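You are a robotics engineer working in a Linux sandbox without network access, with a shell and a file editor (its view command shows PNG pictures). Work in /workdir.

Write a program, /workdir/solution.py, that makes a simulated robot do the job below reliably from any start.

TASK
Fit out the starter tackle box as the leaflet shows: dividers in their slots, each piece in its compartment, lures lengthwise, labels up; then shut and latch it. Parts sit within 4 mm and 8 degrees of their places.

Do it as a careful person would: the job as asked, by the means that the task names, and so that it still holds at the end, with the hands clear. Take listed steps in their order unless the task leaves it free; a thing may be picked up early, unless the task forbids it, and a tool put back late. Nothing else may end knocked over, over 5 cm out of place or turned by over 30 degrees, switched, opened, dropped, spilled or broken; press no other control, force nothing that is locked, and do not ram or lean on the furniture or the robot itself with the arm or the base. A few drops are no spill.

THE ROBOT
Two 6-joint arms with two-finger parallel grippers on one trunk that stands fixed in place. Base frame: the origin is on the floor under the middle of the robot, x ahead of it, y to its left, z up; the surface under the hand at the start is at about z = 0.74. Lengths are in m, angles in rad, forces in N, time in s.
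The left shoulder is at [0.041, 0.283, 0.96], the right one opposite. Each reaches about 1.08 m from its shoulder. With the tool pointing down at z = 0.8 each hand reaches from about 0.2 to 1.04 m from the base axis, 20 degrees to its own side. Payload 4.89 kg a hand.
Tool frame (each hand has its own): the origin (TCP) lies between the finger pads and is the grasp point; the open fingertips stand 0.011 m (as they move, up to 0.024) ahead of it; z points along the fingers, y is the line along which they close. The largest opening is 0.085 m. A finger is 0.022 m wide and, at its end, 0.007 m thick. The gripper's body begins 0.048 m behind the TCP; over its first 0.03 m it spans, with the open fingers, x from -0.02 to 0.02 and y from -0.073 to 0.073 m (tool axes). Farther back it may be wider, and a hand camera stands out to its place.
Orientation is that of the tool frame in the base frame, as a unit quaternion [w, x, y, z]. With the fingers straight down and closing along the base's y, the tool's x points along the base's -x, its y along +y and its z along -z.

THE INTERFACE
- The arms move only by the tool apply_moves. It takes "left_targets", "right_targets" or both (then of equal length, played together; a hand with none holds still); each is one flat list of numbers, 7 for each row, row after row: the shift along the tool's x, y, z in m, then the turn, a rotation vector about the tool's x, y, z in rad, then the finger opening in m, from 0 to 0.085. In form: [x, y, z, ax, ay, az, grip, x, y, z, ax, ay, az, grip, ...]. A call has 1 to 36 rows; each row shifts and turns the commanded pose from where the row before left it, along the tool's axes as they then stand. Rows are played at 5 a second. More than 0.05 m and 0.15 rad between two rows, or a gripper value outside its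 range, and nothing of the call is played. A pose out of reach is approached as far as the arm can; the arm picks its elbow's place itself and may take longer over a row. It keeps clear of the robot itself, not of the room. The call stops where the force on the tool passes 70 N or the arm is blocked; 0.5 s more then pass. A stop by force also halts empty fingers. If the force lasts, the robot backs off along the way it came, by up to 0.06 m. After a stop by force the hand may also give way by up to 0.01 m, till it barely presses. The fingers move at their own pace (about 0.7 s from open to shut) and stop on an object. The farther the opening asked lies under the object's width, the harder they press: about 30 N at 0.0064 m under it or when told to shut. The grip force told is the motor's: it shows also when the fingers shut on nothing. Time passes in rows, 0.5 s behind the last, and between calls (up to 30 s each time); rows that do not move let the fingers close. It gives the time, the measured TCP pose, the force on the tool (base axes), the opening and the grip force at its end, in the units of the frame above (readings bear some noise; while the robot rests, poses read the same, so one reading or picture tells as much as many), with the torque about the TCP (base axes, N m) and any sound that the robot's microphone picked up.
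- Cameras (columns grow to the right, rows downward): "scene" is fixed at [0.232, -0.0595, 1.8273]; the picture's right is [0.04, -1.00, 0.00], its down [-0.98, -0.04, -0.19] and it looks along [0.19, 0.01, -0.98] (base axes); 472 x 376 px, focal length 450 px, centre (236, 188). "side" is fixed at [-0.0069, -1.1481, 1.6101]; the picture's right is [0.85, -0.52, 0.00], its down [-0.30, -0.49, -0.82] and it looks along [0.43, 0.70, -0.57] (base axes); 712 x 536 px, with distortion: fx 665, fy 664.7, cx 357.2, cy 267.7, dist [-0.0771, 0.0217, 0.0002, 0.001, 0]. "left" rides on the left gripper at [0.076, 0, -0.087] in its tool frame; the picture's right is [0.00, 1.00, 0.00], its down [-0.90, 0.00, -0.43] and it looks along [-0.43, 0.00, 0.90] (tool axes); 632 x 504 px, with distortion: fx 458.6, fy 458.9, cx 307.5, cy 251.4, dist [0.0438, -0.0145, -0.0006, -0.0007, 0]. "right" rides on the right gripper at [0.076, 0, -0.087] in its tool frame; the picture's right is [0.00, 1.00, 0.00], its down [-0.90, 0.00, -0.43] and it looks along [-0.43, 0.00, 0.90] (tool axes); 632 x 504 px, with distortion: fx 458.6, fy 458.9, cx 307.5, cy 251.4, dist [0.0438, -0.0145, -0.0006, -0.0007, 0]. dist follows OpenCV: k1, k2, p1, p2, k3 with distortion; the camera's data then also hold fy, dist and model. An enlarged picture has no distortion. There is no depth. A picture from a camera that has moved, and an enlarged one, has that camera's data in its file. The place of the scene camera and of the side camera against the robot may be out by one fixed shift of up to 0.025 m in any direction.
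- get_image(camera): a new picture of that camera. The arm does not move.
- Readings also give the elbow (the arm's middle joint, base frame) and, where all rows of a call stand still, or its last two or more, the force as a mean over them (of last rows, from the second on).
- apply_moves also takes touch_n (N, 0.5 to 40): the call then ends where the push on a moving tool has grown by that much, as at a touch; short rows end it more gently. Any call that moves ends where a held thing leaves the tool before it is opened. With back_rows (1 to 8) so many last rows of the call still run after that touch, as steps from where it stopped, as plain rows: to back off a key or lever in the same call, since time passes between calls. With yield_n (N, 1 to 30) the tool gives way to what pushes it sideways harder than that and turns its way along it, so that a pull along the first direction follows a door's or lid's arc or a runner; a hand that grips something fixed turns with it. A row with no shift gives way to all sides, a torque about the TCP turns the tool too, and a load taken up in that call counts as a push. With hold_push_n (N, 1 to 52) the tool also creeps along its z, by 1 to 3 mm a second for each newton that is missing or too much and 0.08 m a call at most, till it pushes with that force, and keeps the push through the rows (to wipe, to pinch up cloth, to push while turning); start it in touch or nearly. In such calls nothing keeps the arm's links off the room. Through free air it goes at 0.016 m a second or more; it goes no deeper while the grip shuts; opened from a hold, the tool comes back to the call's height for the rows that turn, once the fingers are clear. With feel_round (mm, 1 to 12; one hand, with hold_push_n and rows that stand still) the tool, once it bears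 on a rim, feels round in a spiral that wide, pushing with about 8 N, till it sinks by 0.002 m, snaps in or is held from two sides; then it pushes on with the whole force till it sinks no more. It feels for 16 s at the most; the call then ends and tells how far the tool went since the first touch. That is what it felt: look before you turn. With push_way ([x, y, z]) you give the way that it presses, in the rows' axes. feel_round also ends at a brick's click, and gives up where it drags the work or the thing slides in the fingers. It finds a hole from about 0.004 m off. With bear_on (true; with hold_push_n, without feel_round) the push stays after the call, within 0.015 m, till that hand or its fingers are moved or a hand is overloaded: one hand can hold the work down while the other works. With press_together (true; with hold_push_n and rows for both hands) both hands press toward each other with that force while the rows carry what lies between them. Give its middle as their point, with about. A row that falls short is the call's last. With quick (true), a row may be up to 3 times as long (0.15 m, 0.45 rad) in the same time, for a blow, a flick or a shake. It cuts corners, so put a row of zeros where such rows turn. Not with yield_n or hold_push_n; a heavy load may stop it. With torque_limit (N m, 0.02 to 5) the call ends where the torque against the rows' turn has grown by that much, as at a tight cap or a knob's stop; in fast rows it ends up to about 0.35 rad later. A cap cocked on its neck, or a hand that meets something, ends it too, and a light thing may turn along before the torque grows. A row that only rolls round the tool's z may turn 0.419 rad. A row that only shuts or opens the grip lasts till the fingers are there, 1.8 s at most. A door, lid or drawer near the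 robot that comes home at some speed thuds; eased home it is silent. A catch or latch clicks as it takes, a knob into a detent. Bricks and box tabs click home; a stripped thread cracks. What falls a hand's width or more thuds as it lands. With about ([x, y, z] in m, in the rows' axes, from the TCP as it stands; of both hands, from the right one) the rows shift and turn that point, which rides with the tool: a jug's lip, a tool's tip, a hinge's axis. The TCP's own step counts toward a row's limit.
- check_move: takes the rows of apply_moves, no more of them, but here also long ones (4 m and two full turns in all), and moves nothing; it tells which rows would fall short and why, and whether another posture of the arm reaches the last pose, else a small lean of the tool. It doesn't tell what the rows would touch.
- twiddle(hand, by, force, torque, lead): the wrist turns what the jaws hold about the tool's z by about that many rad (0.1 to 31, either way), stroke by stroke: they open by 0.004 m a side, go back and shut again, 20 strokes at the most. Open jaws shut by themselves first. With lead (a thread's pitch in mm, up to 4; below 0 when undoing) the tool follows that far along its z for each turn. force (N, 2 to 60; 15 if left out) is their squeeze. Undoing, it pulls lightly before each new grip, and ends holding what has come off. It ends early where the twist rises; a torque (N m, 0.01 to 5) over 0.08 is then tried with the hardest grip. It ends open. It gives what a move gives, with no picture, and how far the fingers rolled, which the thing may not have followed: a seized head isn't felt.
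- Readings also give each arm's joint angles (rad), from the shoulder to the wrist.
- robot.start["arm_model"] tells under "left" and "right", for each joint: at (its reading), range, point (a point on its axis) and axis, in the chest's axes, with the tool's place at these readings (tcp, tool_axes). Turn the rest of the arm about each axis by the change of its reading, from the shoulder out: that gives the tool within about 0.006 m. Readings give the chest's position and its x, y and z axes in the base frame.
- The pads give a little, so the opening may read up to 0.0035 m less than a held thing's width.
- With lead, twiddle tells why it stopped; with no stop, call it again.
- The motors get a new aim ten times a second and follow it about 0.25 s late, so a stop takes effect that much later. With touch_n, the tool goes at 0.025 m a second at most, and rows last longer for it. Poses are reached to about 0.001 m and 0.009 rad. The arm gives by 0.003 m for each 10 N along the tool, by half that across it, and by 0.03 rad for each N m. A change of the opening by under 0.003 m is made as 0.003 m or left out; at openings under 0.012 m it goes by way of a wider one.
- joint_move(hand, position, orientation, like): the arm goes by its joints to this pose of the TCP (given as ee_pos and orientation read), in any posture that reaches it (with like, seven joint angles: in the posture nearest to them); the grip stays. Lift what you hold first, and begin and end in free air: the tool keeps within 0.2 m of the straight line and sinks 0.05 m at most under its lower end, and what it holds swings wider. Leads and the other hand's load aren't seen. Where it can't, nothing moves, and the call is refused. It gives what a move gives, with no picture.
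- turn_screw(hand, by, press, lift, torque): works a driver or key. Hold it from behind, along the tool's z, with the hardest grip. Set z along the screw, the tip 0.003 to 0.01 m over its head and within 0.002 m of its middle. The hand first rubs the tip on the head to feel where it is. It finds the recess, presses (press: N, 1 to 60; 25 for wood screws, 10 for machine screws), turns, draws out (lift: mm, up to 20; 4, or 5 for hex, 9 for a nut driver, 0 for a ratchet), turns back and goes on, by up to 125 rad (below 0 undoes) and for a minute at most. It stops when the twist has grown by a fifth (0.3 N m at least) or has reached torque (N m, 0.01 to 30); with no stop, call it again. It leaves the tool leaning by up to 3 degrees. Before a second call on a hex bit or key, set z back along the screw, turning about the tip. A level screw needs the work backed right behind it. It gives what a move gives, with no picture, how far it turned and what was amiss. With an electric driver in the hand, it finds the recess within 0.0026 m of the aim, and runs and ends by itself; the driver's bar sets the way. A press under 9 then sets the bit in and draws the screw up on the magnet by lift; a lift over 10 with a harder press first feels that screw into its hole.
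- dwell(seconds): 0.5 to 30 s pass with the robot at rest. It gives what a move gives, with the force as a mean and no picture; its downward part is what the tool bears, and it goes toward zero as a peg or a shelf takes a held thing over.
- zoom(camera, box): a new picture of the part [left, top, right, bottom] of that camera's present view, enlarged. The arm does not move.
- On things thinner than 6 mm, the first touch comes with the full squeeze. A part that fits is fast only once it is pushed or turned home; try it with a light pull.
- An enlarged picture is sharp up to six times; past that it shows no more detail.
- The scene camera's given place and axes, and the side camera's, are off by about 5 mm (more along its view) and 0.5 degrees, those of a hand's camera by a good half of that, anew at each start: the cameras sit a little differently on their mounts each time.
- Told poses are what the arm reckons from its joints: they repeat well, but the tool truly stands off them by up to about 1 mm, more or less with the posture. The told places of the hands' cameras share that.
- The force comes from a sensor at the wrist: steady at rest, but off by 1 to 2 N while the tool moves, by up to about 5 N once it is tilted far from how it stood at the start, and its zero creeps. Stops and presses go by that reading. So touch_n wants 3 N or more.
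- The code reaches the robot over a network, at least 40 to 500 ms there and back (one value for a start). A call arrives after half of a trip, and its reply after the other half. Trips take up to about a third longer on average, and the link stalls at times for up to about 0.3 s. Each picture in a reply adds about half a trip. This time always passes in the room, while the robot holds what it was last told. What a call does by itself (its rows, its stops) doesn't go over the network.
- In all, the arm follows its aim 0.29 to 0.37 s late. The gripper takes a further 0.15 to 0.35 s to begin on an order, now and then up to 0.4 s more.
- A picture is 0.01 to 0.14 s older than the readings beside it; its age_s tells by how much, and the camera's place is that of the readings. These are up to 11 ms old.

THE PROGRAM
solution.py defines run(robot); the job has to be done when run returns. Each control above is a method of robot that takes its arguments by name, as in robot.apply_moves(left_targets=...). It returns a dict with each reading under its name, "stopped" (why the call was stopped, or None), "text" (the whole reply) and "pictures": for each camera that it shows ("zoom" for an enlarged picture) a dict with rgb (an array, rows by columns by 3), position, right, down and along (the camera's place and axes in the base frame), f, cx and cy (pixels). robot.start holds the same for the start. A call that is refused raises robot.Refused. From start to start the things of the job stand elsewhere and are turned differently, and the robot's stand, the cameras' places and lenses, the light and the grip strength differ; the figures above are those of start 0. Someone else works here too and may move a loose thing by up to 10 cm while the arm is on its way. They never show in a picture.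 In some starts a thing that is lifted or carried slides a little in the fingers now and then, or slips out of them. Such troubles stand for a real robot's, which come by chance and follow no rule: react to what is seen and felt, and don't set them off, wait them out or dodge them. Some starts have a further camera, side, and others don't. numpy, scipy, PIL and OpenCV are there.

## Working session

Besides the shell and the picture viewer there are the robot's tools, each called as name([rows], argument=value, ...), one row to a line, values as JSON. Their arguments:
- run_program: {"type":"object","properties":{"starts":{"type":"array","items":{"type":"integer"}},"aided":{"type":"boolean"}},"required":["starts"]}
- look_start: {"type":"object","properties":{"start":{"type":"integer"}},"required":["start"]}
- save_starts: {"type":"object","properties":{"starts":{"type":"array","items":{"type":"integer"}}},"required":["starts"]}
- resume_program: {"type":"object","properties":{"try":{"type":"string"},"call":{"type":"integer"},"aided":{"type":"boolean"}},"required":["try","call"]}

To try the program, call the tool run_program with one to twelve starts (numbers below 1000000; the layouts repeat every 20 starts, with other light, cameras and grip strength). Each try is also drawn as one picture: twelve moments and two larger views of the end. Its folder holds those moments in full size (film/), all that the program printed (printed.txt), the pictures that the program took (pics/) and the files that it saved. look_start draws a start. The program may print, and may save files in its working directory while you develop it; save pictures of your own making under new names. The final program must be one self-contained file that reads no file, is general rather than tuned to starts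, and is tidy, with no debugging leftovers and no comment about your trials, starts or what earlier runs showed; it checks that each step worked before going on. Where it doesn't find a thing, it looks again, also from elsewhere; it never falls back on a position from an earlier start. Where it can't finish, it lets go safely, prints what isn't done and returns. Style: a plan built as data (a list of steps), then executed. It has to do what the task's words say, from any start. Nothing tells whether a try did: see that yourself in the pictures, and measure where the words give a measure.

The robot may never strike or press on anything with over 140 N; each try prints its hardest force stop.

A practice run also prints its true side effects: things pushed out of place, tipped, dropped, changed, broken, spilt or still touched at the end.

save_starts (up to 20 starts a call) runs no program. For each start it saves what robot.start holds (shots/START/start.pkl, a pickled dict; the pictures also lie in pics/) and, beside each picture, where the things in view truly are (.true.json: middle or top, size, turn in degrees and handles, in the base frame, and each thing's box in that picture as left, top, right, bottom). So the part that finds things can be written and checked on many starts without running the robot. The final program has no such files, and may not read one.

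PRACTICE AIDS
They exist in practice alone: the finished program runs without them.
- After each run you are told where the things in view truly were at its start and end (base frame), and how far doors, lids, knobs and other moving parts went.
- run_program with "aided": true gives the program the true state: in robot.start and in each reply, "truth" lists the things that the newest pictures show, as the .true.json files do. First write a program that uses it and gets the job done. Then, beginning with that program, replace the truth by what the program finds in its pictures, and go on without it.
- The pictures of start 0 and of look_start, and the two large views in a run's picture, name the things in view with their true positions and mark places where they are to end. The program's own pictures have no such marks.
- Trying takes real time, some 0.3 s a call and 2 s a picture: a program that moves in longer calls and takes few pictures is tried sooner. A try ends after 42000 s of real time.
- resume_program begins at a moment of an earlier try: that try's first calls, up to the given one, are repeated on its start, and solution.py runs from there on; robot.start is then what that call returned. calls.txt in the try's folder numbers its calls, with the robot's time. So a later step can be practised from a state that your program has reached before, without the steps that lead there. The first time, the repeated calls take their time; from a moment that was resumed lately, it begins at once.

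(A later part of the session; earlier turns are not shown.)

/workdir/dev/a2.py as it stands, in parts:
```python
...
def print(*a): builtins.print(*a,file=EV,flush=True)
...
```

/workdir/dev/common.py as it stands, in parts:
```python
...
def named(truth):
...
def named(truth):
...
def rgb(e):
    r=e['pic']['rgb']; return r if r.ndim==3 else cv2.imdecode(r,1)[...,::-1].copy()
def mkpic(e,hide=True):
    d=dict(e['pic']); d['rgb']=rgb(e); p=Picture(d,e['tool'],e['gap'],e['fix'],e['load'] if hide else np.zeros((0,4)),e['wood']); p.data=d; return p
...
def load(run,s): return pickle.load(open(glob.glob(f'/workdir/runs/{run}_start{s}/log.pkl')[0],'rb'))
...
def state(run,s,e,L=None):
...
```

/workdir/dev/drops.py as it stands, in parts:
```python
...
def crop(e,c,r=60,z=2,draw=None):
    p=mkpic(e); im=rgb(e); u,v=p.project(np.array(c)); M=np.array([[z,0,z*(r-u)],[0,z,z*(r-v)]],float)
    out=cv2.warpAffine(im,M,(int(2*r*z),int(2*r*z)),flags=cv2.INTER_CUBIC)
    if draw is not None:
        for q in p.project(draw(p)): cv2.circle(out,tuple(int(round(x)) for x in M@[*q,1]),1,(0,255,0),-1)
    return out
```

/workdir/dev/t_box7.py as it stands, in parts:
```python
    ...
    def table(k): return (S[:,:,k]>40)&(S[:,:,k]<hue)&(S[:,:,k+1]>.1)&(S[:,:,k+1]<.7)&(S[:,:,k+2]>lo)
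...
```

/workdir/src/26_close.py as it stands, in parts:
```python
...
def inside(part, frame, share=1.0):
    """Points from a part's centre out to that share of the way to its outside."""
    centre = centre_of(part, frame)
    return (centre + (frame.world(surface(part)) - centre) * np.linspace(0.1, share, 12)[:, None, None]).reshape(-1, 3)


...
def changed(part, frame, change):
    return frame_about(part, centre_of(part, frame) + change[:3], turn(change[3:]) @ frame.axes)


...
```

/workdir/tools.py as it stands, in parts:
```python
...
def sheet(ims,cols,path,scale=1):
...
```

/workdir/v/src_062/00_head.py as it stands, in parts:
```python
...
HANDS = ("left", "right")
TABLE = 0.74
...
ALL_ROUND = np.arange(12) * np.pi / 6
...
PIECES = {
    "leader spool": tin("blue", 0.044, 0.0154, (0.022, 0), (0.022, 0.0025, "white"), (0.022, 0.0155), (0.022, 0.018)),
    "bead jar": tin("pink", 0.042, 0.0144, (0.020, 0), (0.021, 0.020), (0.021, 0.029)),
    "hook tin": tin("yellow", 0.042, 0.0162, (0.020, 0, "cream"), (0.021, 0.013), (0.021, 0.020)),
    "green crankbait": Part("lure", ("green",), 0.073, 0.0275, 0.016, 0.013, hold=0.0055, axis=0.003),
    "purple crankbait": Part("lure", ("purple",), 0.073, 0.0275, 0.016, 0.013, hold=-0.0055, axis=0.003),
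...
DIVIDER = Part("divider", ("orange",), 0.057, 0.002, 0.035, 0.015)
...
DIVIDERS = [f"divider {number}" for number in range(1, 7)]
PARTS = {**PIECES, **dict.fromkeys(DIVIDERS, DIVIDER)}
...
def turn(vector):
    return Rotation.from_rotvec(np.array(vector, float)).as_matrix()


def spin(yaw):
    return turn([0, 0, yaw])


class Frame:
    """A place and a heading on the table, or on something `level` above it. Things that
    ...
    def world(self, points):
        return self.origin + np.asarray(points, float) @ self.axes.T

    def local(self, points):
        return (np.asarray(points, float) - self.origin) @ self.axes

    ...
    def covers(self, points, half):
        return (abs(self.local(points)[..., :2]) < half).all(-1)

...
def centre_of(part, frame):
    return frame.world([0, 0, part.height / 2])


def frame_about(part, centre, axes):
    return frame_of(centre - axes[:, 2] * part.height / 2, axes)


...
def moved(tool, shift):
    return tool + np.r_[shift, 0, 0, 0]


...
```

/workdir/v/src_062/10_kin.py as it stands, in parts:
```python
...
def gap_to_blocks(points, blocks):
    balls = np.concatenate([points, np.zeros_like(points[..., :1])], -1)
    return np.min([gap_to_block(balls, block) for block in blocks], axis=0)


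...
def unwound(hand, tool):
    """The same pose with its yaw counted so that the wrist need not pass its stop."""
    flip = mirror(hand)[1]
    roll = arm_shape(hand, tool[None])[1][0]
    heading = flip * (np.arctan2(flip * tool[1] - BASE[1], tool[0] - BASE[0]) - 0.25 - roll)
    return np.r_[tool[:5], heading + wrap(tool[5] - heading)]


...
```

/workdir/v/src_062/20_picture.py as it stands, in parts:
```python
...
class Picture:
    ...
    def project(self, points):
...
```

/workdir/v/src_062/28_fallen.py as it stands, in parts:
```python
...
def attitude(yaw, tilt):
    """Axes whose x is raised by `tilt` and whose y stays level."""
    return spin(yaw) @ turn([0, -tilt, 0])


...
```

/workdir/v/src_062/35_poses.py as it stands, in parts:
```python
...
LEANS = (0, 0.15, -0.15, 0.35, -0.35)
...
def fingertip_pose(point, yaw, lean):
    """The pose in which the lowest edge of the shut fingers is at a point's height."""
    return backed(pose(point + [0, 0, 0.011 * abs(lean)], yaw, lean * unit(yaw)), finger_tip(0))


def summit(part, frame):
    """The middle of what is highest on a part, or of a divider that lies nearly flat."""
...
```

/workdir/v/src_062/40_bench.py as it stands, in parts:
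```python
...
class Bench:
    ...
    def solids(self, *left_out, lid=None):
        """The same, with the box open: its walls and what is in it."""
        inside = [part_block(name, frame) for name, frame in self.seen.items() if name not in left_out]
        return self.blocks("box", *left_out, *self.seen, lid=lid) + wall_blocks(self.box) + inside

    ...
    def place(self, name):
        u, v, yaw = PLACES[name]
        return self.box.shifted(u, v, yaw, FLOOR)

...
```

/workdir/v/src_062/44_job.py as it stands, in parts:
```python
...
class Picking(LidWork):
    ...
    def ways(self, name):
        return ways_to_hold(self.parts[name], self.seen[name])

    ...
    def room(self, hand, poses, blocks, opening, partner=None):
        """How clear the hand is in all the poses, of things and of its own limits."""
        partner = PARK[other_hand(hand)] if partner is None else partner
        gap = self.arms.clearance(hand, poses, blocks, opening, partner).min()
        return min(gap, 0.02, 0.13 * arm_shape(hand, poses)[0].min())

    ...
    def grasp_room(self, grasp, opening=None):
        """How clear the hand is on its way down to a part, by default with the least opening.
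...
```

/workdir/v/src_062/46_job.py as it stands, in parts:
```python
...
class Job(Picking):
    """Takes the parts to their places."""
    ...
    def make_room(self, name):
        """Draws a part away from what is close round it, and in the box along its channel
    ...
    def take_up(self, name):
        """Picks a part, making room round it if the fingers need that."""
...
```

```bash
cd /workdir && cat > dev/t357.py <<'E'
exec(open('/workdir/dev/common.py').read())
L=load('038',257); e=[x for x in L if len(x['seen'])>=14][0]
job=state('038',257,e,L)
print(job.box.xy,np.degrees(job.box.yaw),job.rack.xy,np.degrees(job.rack.yaw),job.leaflet.xy,job.table[0].xy,job.table[1])
shift=np.array([.539,.010])-job.box.xy
job.box=Frame(.539,.010,np.radians(147)); job.rack=Frame(.579,.267,np.radians(-89))
for n in DIVIDERS[:5]: job.seen[n]=job.place(n)
def flat(c,yaw,z=TABLE+.001): return frame_about(DIVIDER,np.r_[c,z],spin(yaw)@turn([np.pi/2,0,0]))
n='divider 6'; job.seen[n]=flat([.551,.140],job.box.yaw); job.fallen.add(n); job.searches[n]=1
print(job.box.local(centre_of(DIVIDER,job.seen[n]))*1e3)
for m,f in job.seen.items():
    if m in PIECES: print(m,job.box.local(f.origin)*1e3)
def drag(name,shift,turn_by):
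    print('drag',shift@job.box.axes*1e3,np.degrees(turn_by))
    part,frame=DIVIDER,job.seen[name]; top=summit(part,frame); way=shift/np.linalg.norm(shift); blocks=job.solids(name,'table')
    for hand in HANDS:
      for lean in LEANS:
        R=[]
        for yaw in job.box.yaw+ALL_ROUND[::3]:
            tool=unwound(hand,fingertip_pose(top+.002*way,yaw,lean)); above=moved(tool,[0,0,.08])
            R.append([job.room(hand,np.array([p]),blocks,.002)*1e3 for p in (above,tool,moved(tool,shift))])
        print(hand,lean,np.array(R).round(0).tolist())
job.drag=drag
t=time.time(); job.make_room(n); print(time.time()-t)
E
python3 dev/t357.py
```

```text
[0.54 0.01] 147.0670447733343 [0.58 0.26] -90.61858395959149 [ 0.77 -0.36] [ 0.64 -0.01] [0.34 0.59]
[  60.74 -115.56    1.  ]
leader spool [ 205.57 -134.78    0.  ]
bead jar [ 132.   -440.11    0.  ]
hook tin [219.98  24.81   0.  ]
green crankbait [-113.34  231.39    0.  ]
purple crankbait [-75.74 425.59   0.  ]
split shot tin [  53.44 -330.16    0.  ]
popper [-334.41  200.18    0.  ]
bobber [-46.05 252.68   0.  ]
sinker [-197.7   304.44    0.  ]
drag [ 17.64 -12.17   0.  ] 0.13254056258417504
left 0 [[14.0, 1.0, -8.0], [20.0, 9.0, -5.0], [20.0, 1.0, -8.0], [20.0, 9.0, -5.0]]
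left 0.15 [[17.0, 3.0, -6.0], [20.0, 5.0, -4.0], [20.0, 2.0, -8.0], [20.0, 8.0, -5.0]]
left -0.15 [[11.0, 2.0, -8.0], [20.0, 8.0, -5.0], [20.0, 3.0, -6.0], [20.0, 5.0, -4.0]]
left 0.35 [[19.0, 2.0, -5.0], [20.0, -1.0, -3.0], [20.0, 2.0, -7.0], [20.0, 6.0, -6.0]]
left -0.35 [[7.0, 2.0, -7.0], [20.0, 6.0, -6.0], [20.0, 2.0, -5.0], [20.0, -1.0, -3.0]]
right 0 [[20.0, 1.0, -8.0], [17.0, 9.0, -5.0], [20.0, 1.0, -8.0], [20.0, 9.0, -5.0]]
right 0.15 [[20.0, 3.0, -6.0], [19.0, 5.0, -4.0], [20.0, 2.0, -8.0], [20.0, 8.0, -5.0]]
right -0.15 [[20.0, 2.0, -8.0], [14.0, 8.0, -5.0], [20.0, 3.0, -6.0], [20.0, 5.0, -4.0]]
right 0.35 [[20.0, 2.0, -5.0], [20.0, -1.0, -3.0], [20.0, 2.0, -7.0], [20.0, 6.0, -6.0]]
right -0.35 [[20.0, 2.0, -7.0], [10.0, 6.0, -6.0], [20.0, 2.0, -5.0], [20.0, -1.0, -3.0]]
0.7384026050567627
```

```bash
cd /workdir && cat runs/062_start351/printed.txt; ls runs/062_start351/pics/*.png | wc -l; python3 - <<'E'
from PIL import Image, ImageDraw
import glob,json,numpy as np,cv2
fs=sorted(glob.glob('runs/062_start351/pics/*.png'))
sel=[]
for f in fs:
    if 'scene' in f or 'side' in f: continue
    a=cv2.imread(f); h=cv2.cvtColor(a,cv2.COLOR_BGR2HSV)
    m=((h[...,0]>125)&(h[...,0]<160)&(h[...,1]>70)&(h[...,2]>50)).astype(np.uint8)
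    n,l,st,c=cv2.connectedComponentsWithStats(m)
    if n>1:
        k=1+st[1:,4].argmax()
        if st[k,4]>900: sel.append((f,c[k]))
print(len(sel))
sel=sel[-40:]
M=Image.new('RGB',(8*200,5*200))
for k,(f,c) in enumerate(sel):
    i=Image.open(f).convert('RGB').crop((int(c[0])-130,int(c[1])-130,int(c[0])+130,int(c[1])+130)).resize((200,200))
    ImageDraw.Draw(i).text((3,3),f.split('/')[-1],fill='white'); M.paste(i,((k%8)*200,(k//8)*200))
M.save('/tmp/m.png')
E
```

```text
The box is fitted out, shut and latched.
116
2
```

View /tmp/m.png

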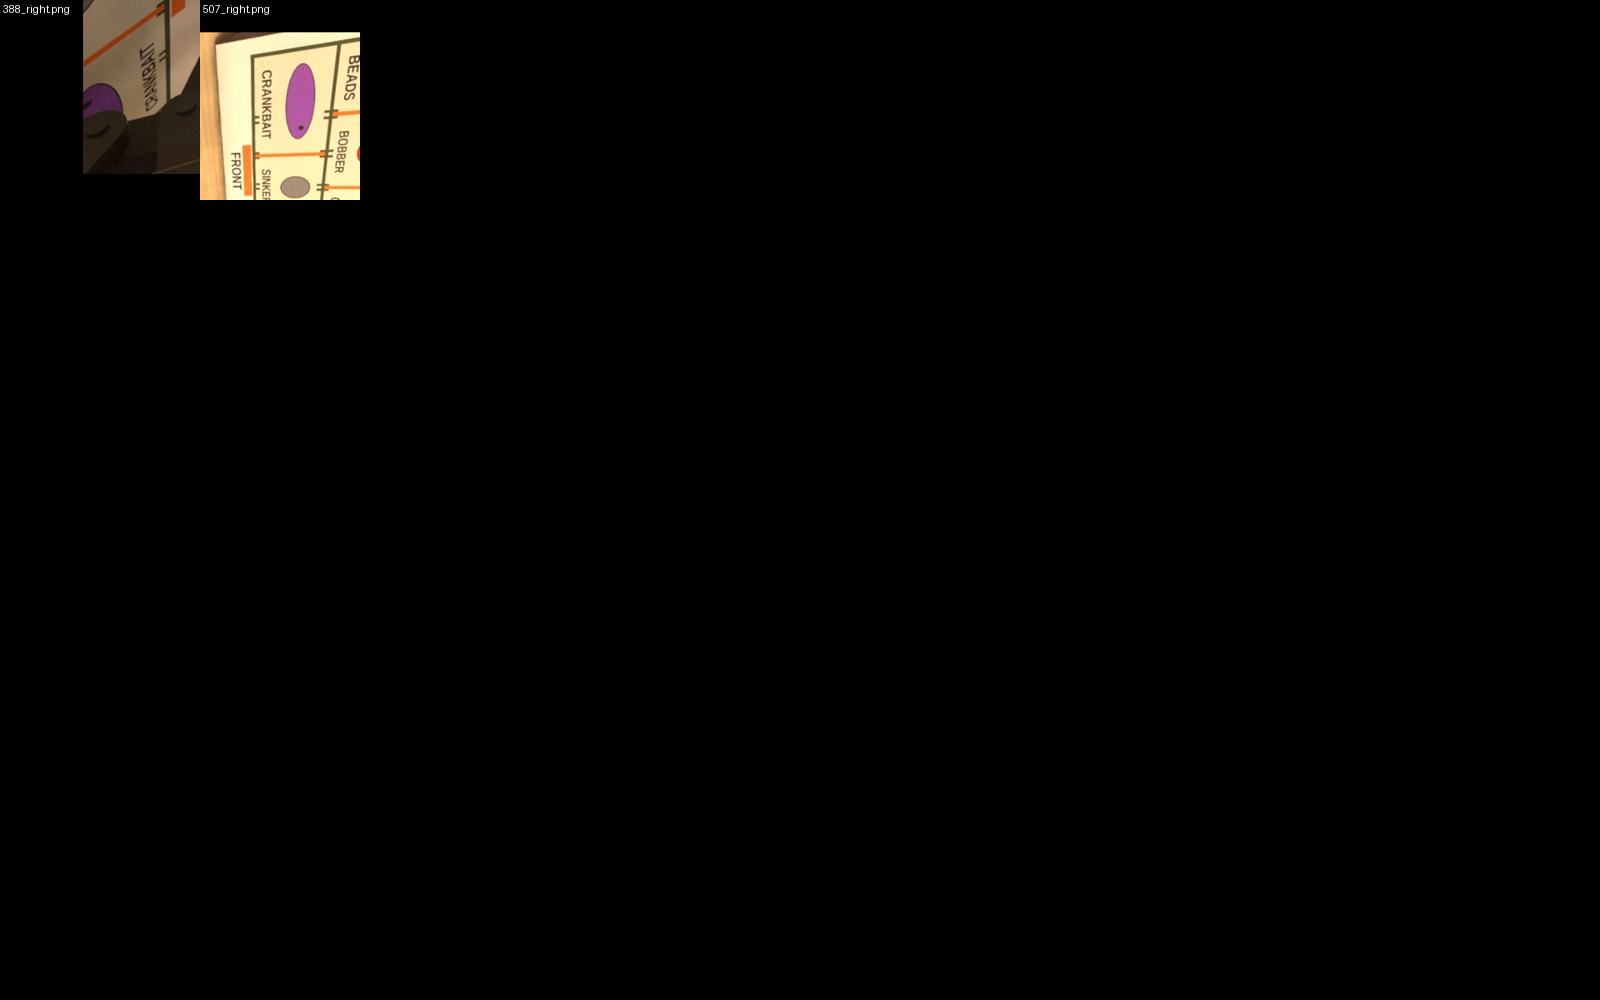

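```bash
cd /workdir && python3 - <<'E'
from PIL import Image, ImageDraw
import glob
fs=sorted(f for f in glob.glob('runs/062_start351/pics/*.png') if 'scene' not in f and 'side' not in f)
print([f.split('/')[-1][:5] for f in fs])
fs=fs[-42:]
M=Image.new('RGB',(7*253,6*202))
for k,f in enumerate(fs):
    i=Image.open(f).convert('RGB').resize((253,202)); ImageDraw.Draw(i).text((3,3),f.split('/')[-1],fill='white'); M.paste(i,((k%7)*253,(k//7)*202))
M.save('/tmp/m.png')
E
grep -c get_image runs/062_start351/calls.txt; tail -1 runs/062_start351/calls.txt
```

```text
['000_l', '000_r', '002_l', '003_r', '006_l', '007_r', '009_l', '010_r', '013_l', '014_r', '016_l', '017_r', '021_l', '024_l', '026_l', '029_l', '033_r', '036_r', '038_r', '041_r', '043_r', '047_l', '057_l', '068_l', '076_l', '079_l', '088_l', '096_l', '105_l', '107_l', '116_l', '124_l', '132_l', '134_l', '143_l', '151_l', '159_l', '162_l', '170_l', '180_l', '188_l', '190_l', '199_l', '206_l', '214_l', '216_l', '218_l', '227_l', '235_l', '245_l', '247_l', '249_l', '257_l', '265_l', '275_l', '277_l', '279_l', '287_l', '295_l', '304_l', '307_l', '309_l', '317_l', '319_l', '328_l', '337_l', '340_r', '343_r', '351_r', '353_r', '361_r', '364_r', '366_r', '368_r', '376_r', '384_r', '386_r', '388_r', '390_r', '398_r', '406_r', '408_r', '416_r', '418_r', '421_r', '423_r', '431_r', '438_r', '440_r', '443_r', '445_r', '453_r', '460_r', '462_r', '464_r', '466_r', '469_r', '471_r', '473_r', '475_r', '477_r', '479_r', '481_r', '483_r', '485_r', '487_r', '489_r', '499_r', '501_r', '503_r', '507_r', '513_r', '515_r', '531_l']
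112
483 990.7 s apply_moves
```

View /tmp/m.png

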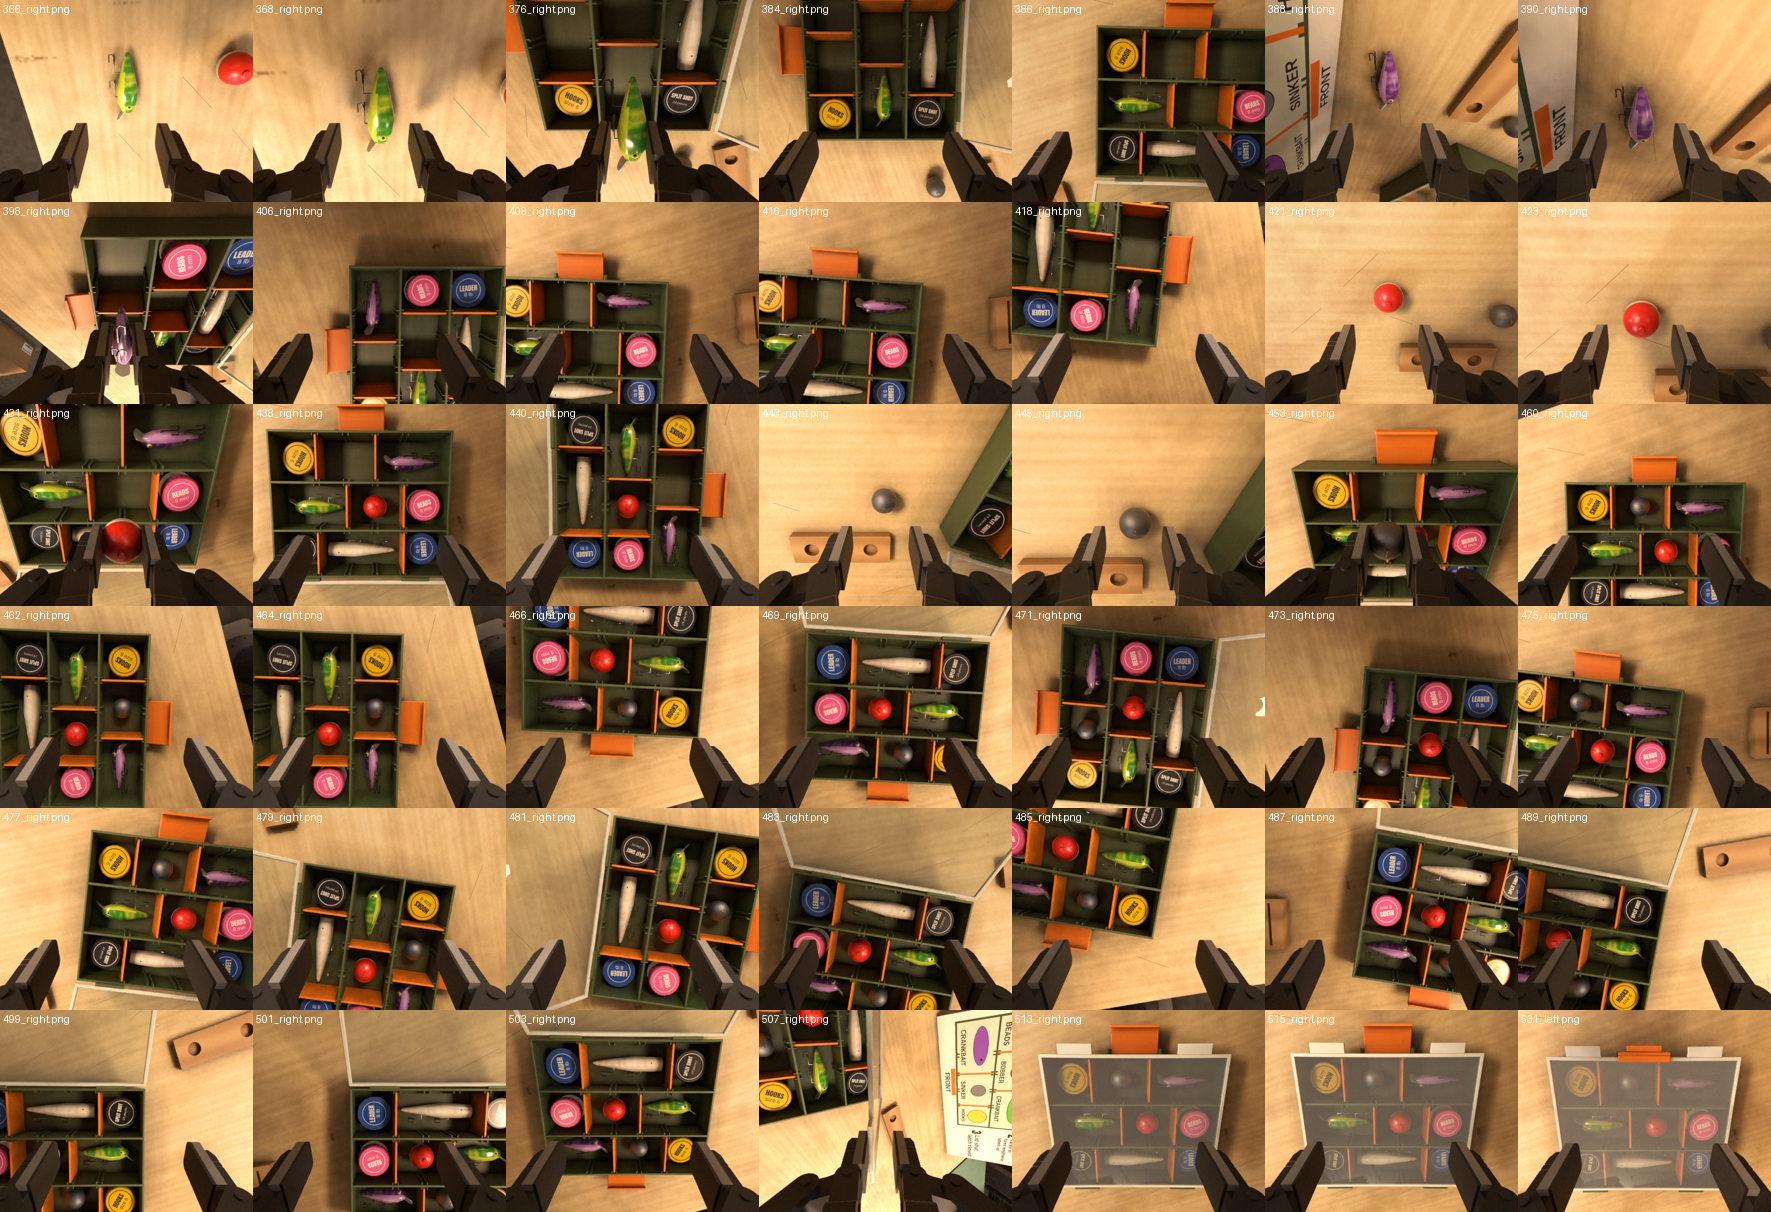

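```bash
cd /workdir && grep -h "RESULT.*\(crankbait\|popper\)" runs/0[3-6]*/events.txt | awk '{for(i=1;i<=NF;i++) if($i=="tilt") print $2, int(($(i+1)+7)/15)*15}' | sort | uniq -c; grep "RESULT.*\(crankbait\|popper\)" runs/0[3-6]*/events.txt | awk '{for(i=1;i<=NF;i++) if($i=="tilt" && $(i+1)>20 && $(i+1)<160) print}' | cut -c1-140; cat > dev/t_roll.py <<'E'
exec(open('/workdir/dev/common.py').read())
import os
for f in sorted(glob.glob('/workdir/runs/0[3-6]*/log.pkl')):
    try: L=pickle.load(open(f,'rb'))
    except Exception as x: continue
    for k,e in enumerate(L):
        n=e.get('part')
        if n in PIECES and PARTS[n].kind=='lure' and e['name']=='check_box' and len(e['load']) and e['gap']<.04:
            T=named(e['truth']); t=T.get(n)
            print(f.split('/')[-2],n.split()[0],'gap %.1f'%(e['gap']*1e3),'lean %.2f'%np.hypot(*e['tool'][3:5]),'tilt',t and t['tilt'],flush=True)
E
timeout 560 python3 dev/t_roll.py > /tmp/roll.txt; wc -l /tmp/roll.txt; awk '{print $2, int($4+.5), $6}' /tmp/roll.txt | sort | uniq -c
```

```text
    101 green 0
      1 green 135
      5 green 180
      2 green 30
    103 popper 0
      1 popper 150
      3 popper 30
      1 popper 45
      3 popper 60
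    102 purple 0
      2 purple 180
      5 purple 30
runs/031_start239/events.txt:  RESULT popper [-159.3   -0.4] yaw 23 tilt 144 boxerr [60.7 -0.2]
runs/032_start238/events.txt:  RESULT green crankbait [97.1 24. ] yaw 165 tilt 133 boxerr [ 0.2 -1. ]
runs/032_start239/events.txt:  RESULT green crankbait [-1.1  0.6] yaw 0 tilt 29 boxerr [0.1 0.2]
runs/032_start239/events.txt:  RESULT green crankbait [-1.2  1.7] yaw 0 tilt 29 boxerr [-0.3 -0.2]
runs/038_start257/events.txt:  RESULT popper [-0.4 -1.6] yaw -1 tilt 36 boxerr [0.1 0.1]
runs/038_start257/events.txt:  RESULT popper [ 0.4 -1.1] yaw -1 tilt 36 boxerr [ 0.3 -0.1]
runs/038_start258/events.txt:  RESULT purple crankbait [-0.8 -0.4] yaw -1 tilt 29 boxerr [-0.1 -0.2]
runs/038_start258/events.txt:  RESULT purple crankbait [-0.8 -0.4] yaw -1 tilt 29 boxerr [ 0.  -0.1]
runs/047_start262/events.txt:  RESULT popper [ 69.8 -65.7] yaw 152 tilt 55 boxerr [-0.1  0.9]
runs/047_start262/events.txt:  RESULT purple crankbait [-1.3  1. ] yaw -3 tilt 29 boxerr [0.5 0.9]
runs/047_start262/events.txt:  RESULT popper [ 65.5 -72.3] yaw 166 tilt 43 boxerr [0.5 0.8]
runs/047_start265/events.txt:  RESULT popper [-0.4  3.3] yaw -2 tilt 36 boxerr [ 0. -0.]
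runs/047_start268/events.txt:  RESULT purple crankbait [6.1 8.7] yaw 5 tilt 29 boxerr [-0.  -0.9]
runs/047_start268/events.txt:  RESULT purple crankbait [-0.4  2.5] yaw 2 tilt 29 boxerr [-0.1  0.8]
runs/047_start274/events.txt:  RESULT popper [171.3 -11.7] yaw 50 tilt 55 boxerr [250.5 -66.4]
runs/047_start274/events.txt:  RESULT popper [171.3 -11.7] yaw 50 tilt 55 boxerr [250.5 -66.4]
196 /tmp/roll.txt
      4 green 21 0.00
     13 green 27 0.00
     22 green 27 0.01
      6 green 28 0.00
     14 green 28 0.01
      1 green 28 0.35
      4 popper 20 0.01
      4 popper 21 0.01
     18 popper 26 0.00
     31 popper 26 0.01
      1 popper 26 0.15
      2 purple 20 0.00
      1 purple 21 0.01
      1 purple 27 0.00
      2 purple 27 0.01
     25 purple 28 0.00
     45 purple 28 0.01
      2 purple 28 0.15
```

```bash
cd /workdir && awk '$4<24' /tmp/roll.txt; for r in 032_start239:green 038_start257:popper 038_start258:purple; do d=${r%%:*}; n=${r##*:}; echo == $d; grep -n -A14 "> stow $n" runs/$d/events.txt | head -40 | cut -c1-150; done
```

```text
031_start239 popper gap 20.4 lean 0.01 tilt 140
031_start239 popper gap 20.4 lean 0.01 tilt 140
031_start239 popper gap 20.4 lean 0.01 tilt 138
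031_start239 popper gap 20.4 lean 0.01 tilt 138
031_start239 popper gap 20.8 lean 0.01 tilt 141
031_start239 popper gap 20.8 lean 0.01 tilt 140
031_start239 popper gap 20.8 lean 0.01 tilt 139
032_start238 green gap 20.8 lean 0.00 tilt 141
032_start239 green gap 21.2 lean 0.00 tilt 38
036_start248 green gap 20.8 lean 0.00 tilt 39
038_start258 purple gap 19.6 lean 0.00 tilt 44
047_start262 purple gap 20.5 lean 0.01 tilt 44
047_start265 popper gap 20.9 lean 0.01 tilt 37
047_start265 green gap 21.2 lean 0.00 tilt 140
047_start265 purple gap 20.0 lean 0.00 tilt 45
== 032_start239
65:858 > stow green crankbait
66-  858 pick right lure 0 lean 0  room 20.0
67-  867 MISS green crankbait 1
68-stow green crankbait: the green crankbait is no longer where it was
69-  875 MISS green crankbait 2
70-  880 MISS green crankbait 2
71-  898 pick right lure 0 lean 0  room 20.0
72-  RESULT green crankbait [-1.1  0.6] yaw 0 tilt 29 boxerr [0.1 0.2]
73-935 > stow purple crankbait
74-  935 pick right lure 0 lean 0  room 20.0
75-  RESULT purple crankbait [2.5 0.2] yaw 0 tilt 0 boxerr [-0.2 -0. ]
76-979 > stow bobber
77-  979 pick right ball 0 lean 0  room 20.0
78-  RESULT bobber [-2.6 -1.2] yaw 40 tilt 0 boxerr [-0.6  0.1]
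79-1018 > stow sinker
--
89:1116 > stow green crankbait
90-  RESULT green crankbait [-1.2  1.7] yaw 0 tilt 29 boxerr [-0.3 -0.2]
91-1123 > stow popper
92-  RESULT popper [-1.   0.3] yaw 0 tilt 0 boxerr [-0.3 -0.6]
93-1134 > stow hook tin
94-  RESULT hook tin [0.  0.6] yaw -59 tilt 0 boxerr [0.1 0. ]
95-1137 > stow bead jar
96-  RESULT bead jar [-0.2 -0.4] yaw -25 tilt 0 boxerr [-0.1 -0.3]
97-1140 > stow split shot tin
98-  RESULT split shot tin [-2.8  3.2] yaw 60 tilt 0 boxerr [-0.1 -0.6]
99-1143 > stow leader spool
100-  RESULT leader spool [-0.6 -1.9] yaw -102 tilt 0 boxerr [-0.2 -0.5]
101-1145 > shut lid
102-1174 > latch
103-  1214 heard: click
== 038_start257
50:642 > stow popper
51-  642 pick right lure 0 lean 0  room 20.0
52-  666 BOX False 0.0 check_box
53-  RESULT popper [-0.4 -1.6] yaw -1 tilt 36 boxerr [0.1 0.1]
54-695 > stow green crankbait
55-  695 pick right lure 0 lean 0 60 room 16.9
56-  780 drag green crankbait [ 2.2 -0.1  0. ] 0
57-  791 touch 0.4
58-  RESULT green crankbait [0.8 0.6] yaw 1 tilt 0 boxerr [0.  0.3]
59-804 > stow purple crankbait
60-  804 pick right lure 0 lean 0  room 10.3
61-  RESULT purple crankbait [1.  0.7] yaw 0 tilt 0 boxerr [-0.5  0.5]
62-847 > stow bobber
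63-  847 pick right ball 0 lean 0 60 room 20.0
64-  RESULT bobber [0.5 1.6] yaw 71 tilt 0 boxerr [-0.2  0.1]
--
77:1050 > stow popper
78-  RESULT popper [ 0.4 -1.1] yaw -1 tilt 36 boxerr [ 0.3 -0.1]
79-1057 > stow hook tin
80-  RESULT hook tin [ 1.2 -0.2] yaw 172 tilt 0 boxerr [0.5 0.6]
81-1060 > stow bead jar
82-  RESULT bead jar [0.2 0.2] yaw -165 tilt 0 boxerr [ 0.3 -0. ]
83-1063 > stow split shot tin
84-  RESULT split shot tin [-0.3 -0.4] yaw -88 tilt 0 boxerr [0.2 0.1]
85-1066 > stow leader spool
86-  RESULT leader spool [-0.7 -0.6] yaw -105 tilt 0 boxerr [ 0.3 -0.1]
87-1070 > shut lid
88-1100 > latch
89-  1135 heard: click
90-  1153 BOX True 4.8 look_at_box
91-The box is fitted out, shut and latched.
== 038_start258
61:633 > stow purple crankbait
62-  633 pick right lure 0 lean 0  room 20.0
63-  638 MISS purple crankbait 1
64-stow purple crankbait: the purple crankbait is no longer where it was
65-  645 MISS purple crankbait 2
66-  653 MISS purple crankbait 2
67-  674 pick right lure 0 lean 0  room 20.0
68-  RESULT purple crankbait [-0.8 -0.4] yaw -1 tilt 29 boxerr [-0.1 -0.2]
69-706 > stow bobber
70-  706 pick right ball 0 lean 0  room 20.0
71-  RESULT bobber [0.8 0.2] yaw 23 tilt 0 boxerr [-0.1 -0.5]
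72-738 > stow sinker
73-  738 pick right ball 0 lean 0  room 20.0
74-  RESULT sinker [ 0.3 -0.6] yaw -146 tilt 0 boxerr [-0.1 -0.4]
75-772 > stow sinker
--
79:788 > stow purple crankbait
80-  RESULT purple crankbait [-0.8 -0.4] yaw -1 tilt 29 boxerr [ 0.  -0.1]
81-794 > stow green crankbait
82-  RESULT green crankbait [-0.3  0. ] yaw 0 tilt 0 boxerr [ 0.1 -0.3]
83-801 > stow popper
84-  RESULT popper [1.1 0.3] yaw 0 tilt 0 boxerr [ 0.3 -0.7]
85-807 > stow hook tin
86-  RESULT hook tin [ 0.  -0.6] yaw 104 tilt 0 boxerr [ 0.7 -0.2]
87-810 > stow bead jar
88-  RESULT bead jar [0.7 1.1] yaw 46 tilt 0 boxerr [ 0.4 -0.6]
89-812 > stow split shot tin
90-  RESULT split shot tin [0.  0.2] yaw -169 tilt 0 boxerr [ 0.3 -0.7]
91-814 > stow leader spool
92-  RESULT leader spool [1.3 0.1] yaw -11 tilt 0 boxerr [ 0.5 -0.6]
93-817 > shut lid
```

```bash
cd /workdir && cat > dev/t_roll2.py <<'E'
exec(open('/workdir/dev/common.py').read())
ims=[]
for run,s,n in (('032',239,'green crankbait'),('038',257,'popper'),('038',258,'purple crankbait'),('036',248,'green crankbait'),('047',265,'popper')):
    L=load(run,s); row=[]
    for e in L:
        t=named(e['truth']).get(n)
        if e['part']==n and t:
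            p=mkpic(e); c=p.project(np.array([t['centre']]))[0]; d=np.linalg.norm(p.position-t['centre']); r=int(458*.055/d)
            if not(0<c[0]<632 and 0<c[1]<504): continue
            im=np.array(Image.fromarray(rgb(e)).crop((int(c[0])-r,int(c[1])-r,int(c[0])+r,int(c[1])+r)).resize((220,220),Image.BICUBIC))
            cv2.putText(im,f"{e['name'][:8]} {t['tilt']} z{t['centre'][2]*1e3-740:.1f} g{e['gap']*1e3:.0f}",(2,14),0,.42,(255,255,255),1); row.append(im)
    print(run,s,[ (e['name'],named(e['truth']).get(n,{}).get('tilt')) for e in L if e['part']==n])
    row=row[-8:] ; ims+=row+[np.zeros((220,220,3),np.uint8)]*(8-len(row))
tools.sheet(ims,8,'/tmp/m.png'); print(t)
E
sed -i '1a from PIL import Image' dev/t_roll2.py; python3 dev/t_roll2.py
```

```text
032 239 [('aim_at', 0), ('aim_at', 29), ('examine_upright', 29), ('examine_upright', 29), ('examine_upright', 29), ('search', 29), ('search', 29), ('examine_upright', 29), ('examine_upright', 29), ('aim_at', 29), ('aim_at', 29), ('check_box', 38), ('examine_upright', 29), ('examine_upright', 29), ('examine_upright', 29), ('examine_upright', 29)]
038 257 [('aim_at', 0), ('aim_at', 0), ('check_box', 9), ('look_at_box', 12), ('examine_upright', 36), ('examine_upright', 36), ('examine_upright', 36), ('examine_upright', 36)]
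038 258 [('aim_at', 0), ('aim_at', 29), ('examine_upright', 29), ('examine_upright', 29), ('examine_upright', 29), ('search', 29), ('search', 29), ('examine_upright', 29), ('examine_upright', 29), ('aim_at', 29), ('aim_at', 29), ('check_box', 44), ('examine_upright', 29), ('examine_upright', 29), ('examine_upright', 29), ('examine_upright', 29)]
036 248 [('look_at_box', 0), ('hold_lid', 0), ('aim_at', 0), ('aim_at', 0), ('examine_all_round', 29), ('examine_all_round', 29), ('examine_all_round', 29), ('examine_all_round', 29), ('search', 29), ('search', 29), ('examine_all_round', 29), ('examine_all_round', 29), ('examine_all_round', 29), ('examine_all_round', 29), ('aim_at', 29), ('aim_at', 29), ('check_box', 39), ('examine_upright', 29), ('examine_upright', 29), ('examine_upright', 0), ('examine_upright', 0), ('examine_upright', 0), ('examine_upright', 0), ('examine_upright', 0), ('examine_upright', 0)]
047 265 [('aim_at', 0), ('aim_at', 0), ('_dropping', 125), ('examine_all_round', 125), ('examine_all_round', 125), ('examine_all_round', 125), ('examine_all_round', 125), ('look_at_box', 125), ('examine_all_round', 125), ('examine_all_round', 125), ('examine_all_round', 125), ('examine_all_round', 125), ('look_at_box', 125), ('examine_all_round', 125), ('examine_all_round', 125), ('examine_all_round', 125), ('examine_all_round', 125), ('search', 125), ('search', 125), ('examine_all_round', 125), ('examine_all_round', 125), ('examine_all_round', 125), ('examine_all_round', 125), ('aim_at', 125), ('aim_at', 125), ('examine_all_round', 36), ('examine_all_round', 36), ('examine_all_round', 36), ('examine_all_round', 36), ('aim_at', 36), ('aim_at', 36), ('check_box', 37), ('look_at_box', 38), ('examine_upright', 36), ('examine_upright', 36), ('examine_upright', 36), ('examine_upright',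 36), ('examine_upright', 36), ('examine_upright', 36), ('examine_upright', 36), ('examine_upright', 36), ('examine_upright', 36), ('examine_upright', 36), ('examine_upright', 36), ('examine_upright', 36), ('examine_upright', 36), ('examine_upright', 36), ('examine_upright', 36), ('examine_upright', 36), ('examine_upright', 36), ('examine_upright', 36)]
{'name': 'popper', 'centre': [0.656, -0.021, 0.753], 'size': [0.092, 0.026, 0.019], 'yaw': -13.0, 'tilt': 36, 'foot_top_z': [0.736, 0.769]}
```

View /tmp/m.png

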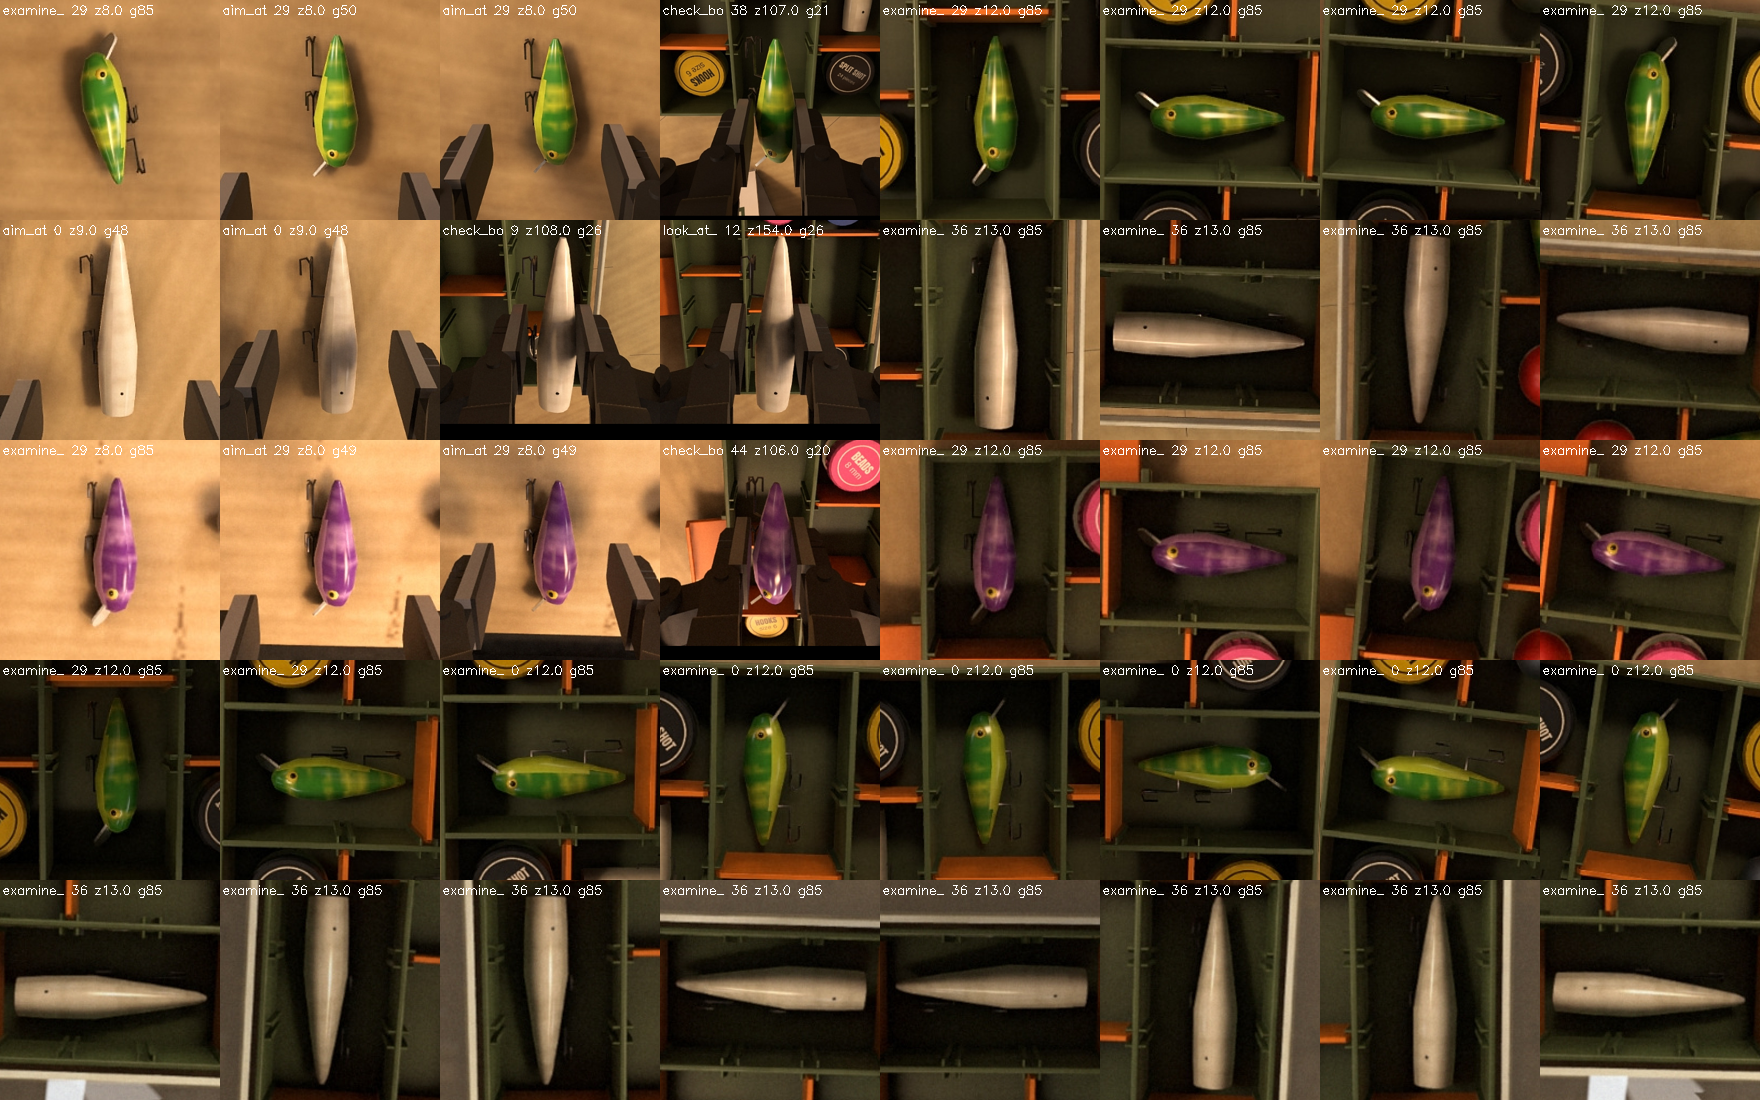

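```bash
cd /workdir && cat > dev/t_gap.py <<'E'
"""Monte Carlo: a part lies on the table close to the box, rack, ...; does take_up find a way (drags are ideal)?"""
exec(open('/workdir/dev/common.py').read())
import os,io,contextlib
seed0,count=int(sys.argv[1]),int(sys.argv[2]); kinds=sys.argv[3]
if not os.path.exists('/tmp/layouts.pkl'):
    out={}
    for f in sorted(glob.glob('/workdir/runs/0[3-5]*/room.pkl'))[::-1]:
        run,s=f.split('/')[-2].split('_start'); s=int(s)
        if s%20 in out or not os.path.exists(f.replace('room','log')): continue
        try:
            L=load(run,s); e=[x for x in L if len(x['seen'])==15 and x.get('rack')][0]
            if e['time']>150: continue
        except Exception: continue
        out[s%20]=(run,s,{k:e[k] for k in('box','seen','lid','rack')})
    pickle.dump(out,open('/tmp/layouts.pkl','wb'))
LAY=pickle.load(open('/tmp/layouts.pkl','rb'))
def flat(c,yaw,z=TABLE+.001): return frame_about(DIVIDER,np.r_[c,z],spin(yaw)@turn([np.pi/2,0,0]))
def dense(part,f):
    if part.kind!='divider': return inside(part,f)
    return f.world([[x,0,z] for x in np.linspace(-.0285,.0285,20) for z in np.linspace(0,.035,12)])
class Picked(BaseException): pass
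def case(seed):
    rng=np.random.default_rng(seed); run,s,e=list(LAY.values())[seed%len(LAY)]; job=state(run,s,e)
    n='divider 6' if kinds=='d' else str(rng.choice(list(PIECES))); part=PARTS[n]
    for m in DIVIDERS: job.seen[m]=job.place(m)
    src=job.rack.xy if kinds=='d' else job.seen[n].xy
    blocks=job.blocks(n,'table')
    while True:
        c=src+(job.box.xy-src)*rng.uniform(0,1)+rng.normal(0,.045,2); yaw=rng.uniform(-np.pi,np.pi)
        if kinds=='d' and rng.random()<.4: yaw=job.box.yaw+np.pi/2*rng.integers(4)
        f=flat(c,yaw) if kinds=='d' else Frame(*c,yaw)
        if part.kind=='tin' and rng.random()<.5: f=frame_about(part,np.r_[c,TABLE+part.width/2],attitude(yaw,np.pi/2))
        g=gap_to_blocks(dense(part,f),blocks)
        if 0<g<.008 and job.table[0].covers(f.origin,job.table[1]-.03): break
    return job,n,f,s
def play(job,n,f):
    part=PARTS[n]; job.fallen.add(n); job.searches[n]=1; log=[]; st={'f':f}
    job.park=lambda h:None; job.go=lambda *a,**k:None
    job.arms.set_grip=lambda *a:None; job.arms.line=lambda *a,**k:None; job.arms.rise=lambda *a,**k:None
    def drag(name,shift,turn_by):
        Job.drag(job,name,shift,turn_by)
        if part.kind=='ball': shift=shift*min(1,.007/np.linalg.norm(shift))
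        blocks=job.blocks(n,'table'); f0=st['f']; g0=min(0,gap_to_blocks(dense(part,f0),blocks))
        for k in np.linspace(0,1,21):
            f1=changed(part,f0,np.r_[shift*k,0,0,turn_by*k])
            if gap_to_blocks(dense(part,f1),blocks)<min(g0,-.003): log.append('BUMP'); break
            st['f']=f1
        log.append('drag %.0f'%(np.linalg.norm(shift)*1e3))
    def pick(g): log.append('pick %s%s %.1f'%(job.ways(n)[g.way][0].kind,' lid' if g.fork else '',job.grasp_room(g)*1e3)); raise Picked
    job.drag=drag; job.pick=pick; job.dig_out=lambda *a:None
    for k in range(7):
        job.seen[n]=before=st['f']; out=io.StringIO()
        try:
            with contextlib.redirect_stdout(out): job.take_up(n)
        except Picked: return True,log+[out.getvalue().split(': ')[-1][:16].strip()]
        except Trouble as t:
            if st['f'] is before: return False,log+[out.getvalue().split(': ')[-1][:16].strip()]
    return False,log
seeds=range(seed0,seed0+count) if len(sys.argv)<5 else map(int,sys.argv[4:])
for seed in seeds:
    job,n,f,s=case(seed); t=time.time(); ok,log=play(job,n,f); c=centre_of(PARTS[n],f)
    near=sorted((gap_to_blocks(dense(PARTS[n],f),[b]),b.name) for b in job.blocks(n,'table'))[:2]
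    print(seed,'ok  ' if ok else 'FAIL',s%20,n,(job.box.local(c)[:2]*1e3).round(),[(m,round(g*1e3)) for g,m in near],log,'%.0fs'%(time.time()-t),flush=True)
E
python3 dev/t_gap.py 0 1 d; export OMP_NUM_THREADS=1; (timeout 500 python3 dev/t_gap.py 0 200 d > /tmp/gd.txt &) ; timeout 500 python3 dev/t_gap.py 0 200 p > /tmp/gp.txt; sleep 5; for f in /tmp/gd.txt /tmp/gp.txt; do wc -l $f; grep -c drag $f; grep "FAIL\|BUMP\| -[0-9.]*'" $f; done
```

```text
0 ok   9 divider 6 [358. -47.] [('rack', 0), ('split shot tin', 163)] ['pick plate 5.1', ''] 1s
170 /tmp/gd.txt
4
40 /tmp/gp.txt
3
3 ok   1 bobber [  64. -131.] [('leaflet', 2), ('leaflet', 3)] ['drag 7', 'drag 7', 'drag 7', 'drag 6', 'pick ball -0.8', 'there is none to'] 295s
25 FAIL 2 purple crankbait [-55. 110.] [('box', 1), ('lid', 34)] ['no fingertip can'] 39s
37 ok   7 bead jar [-95. 115.] [('box', 5), ('lid', 11)] ['pick wheel lid -3.3', 'no fingertip can'] 25s
```

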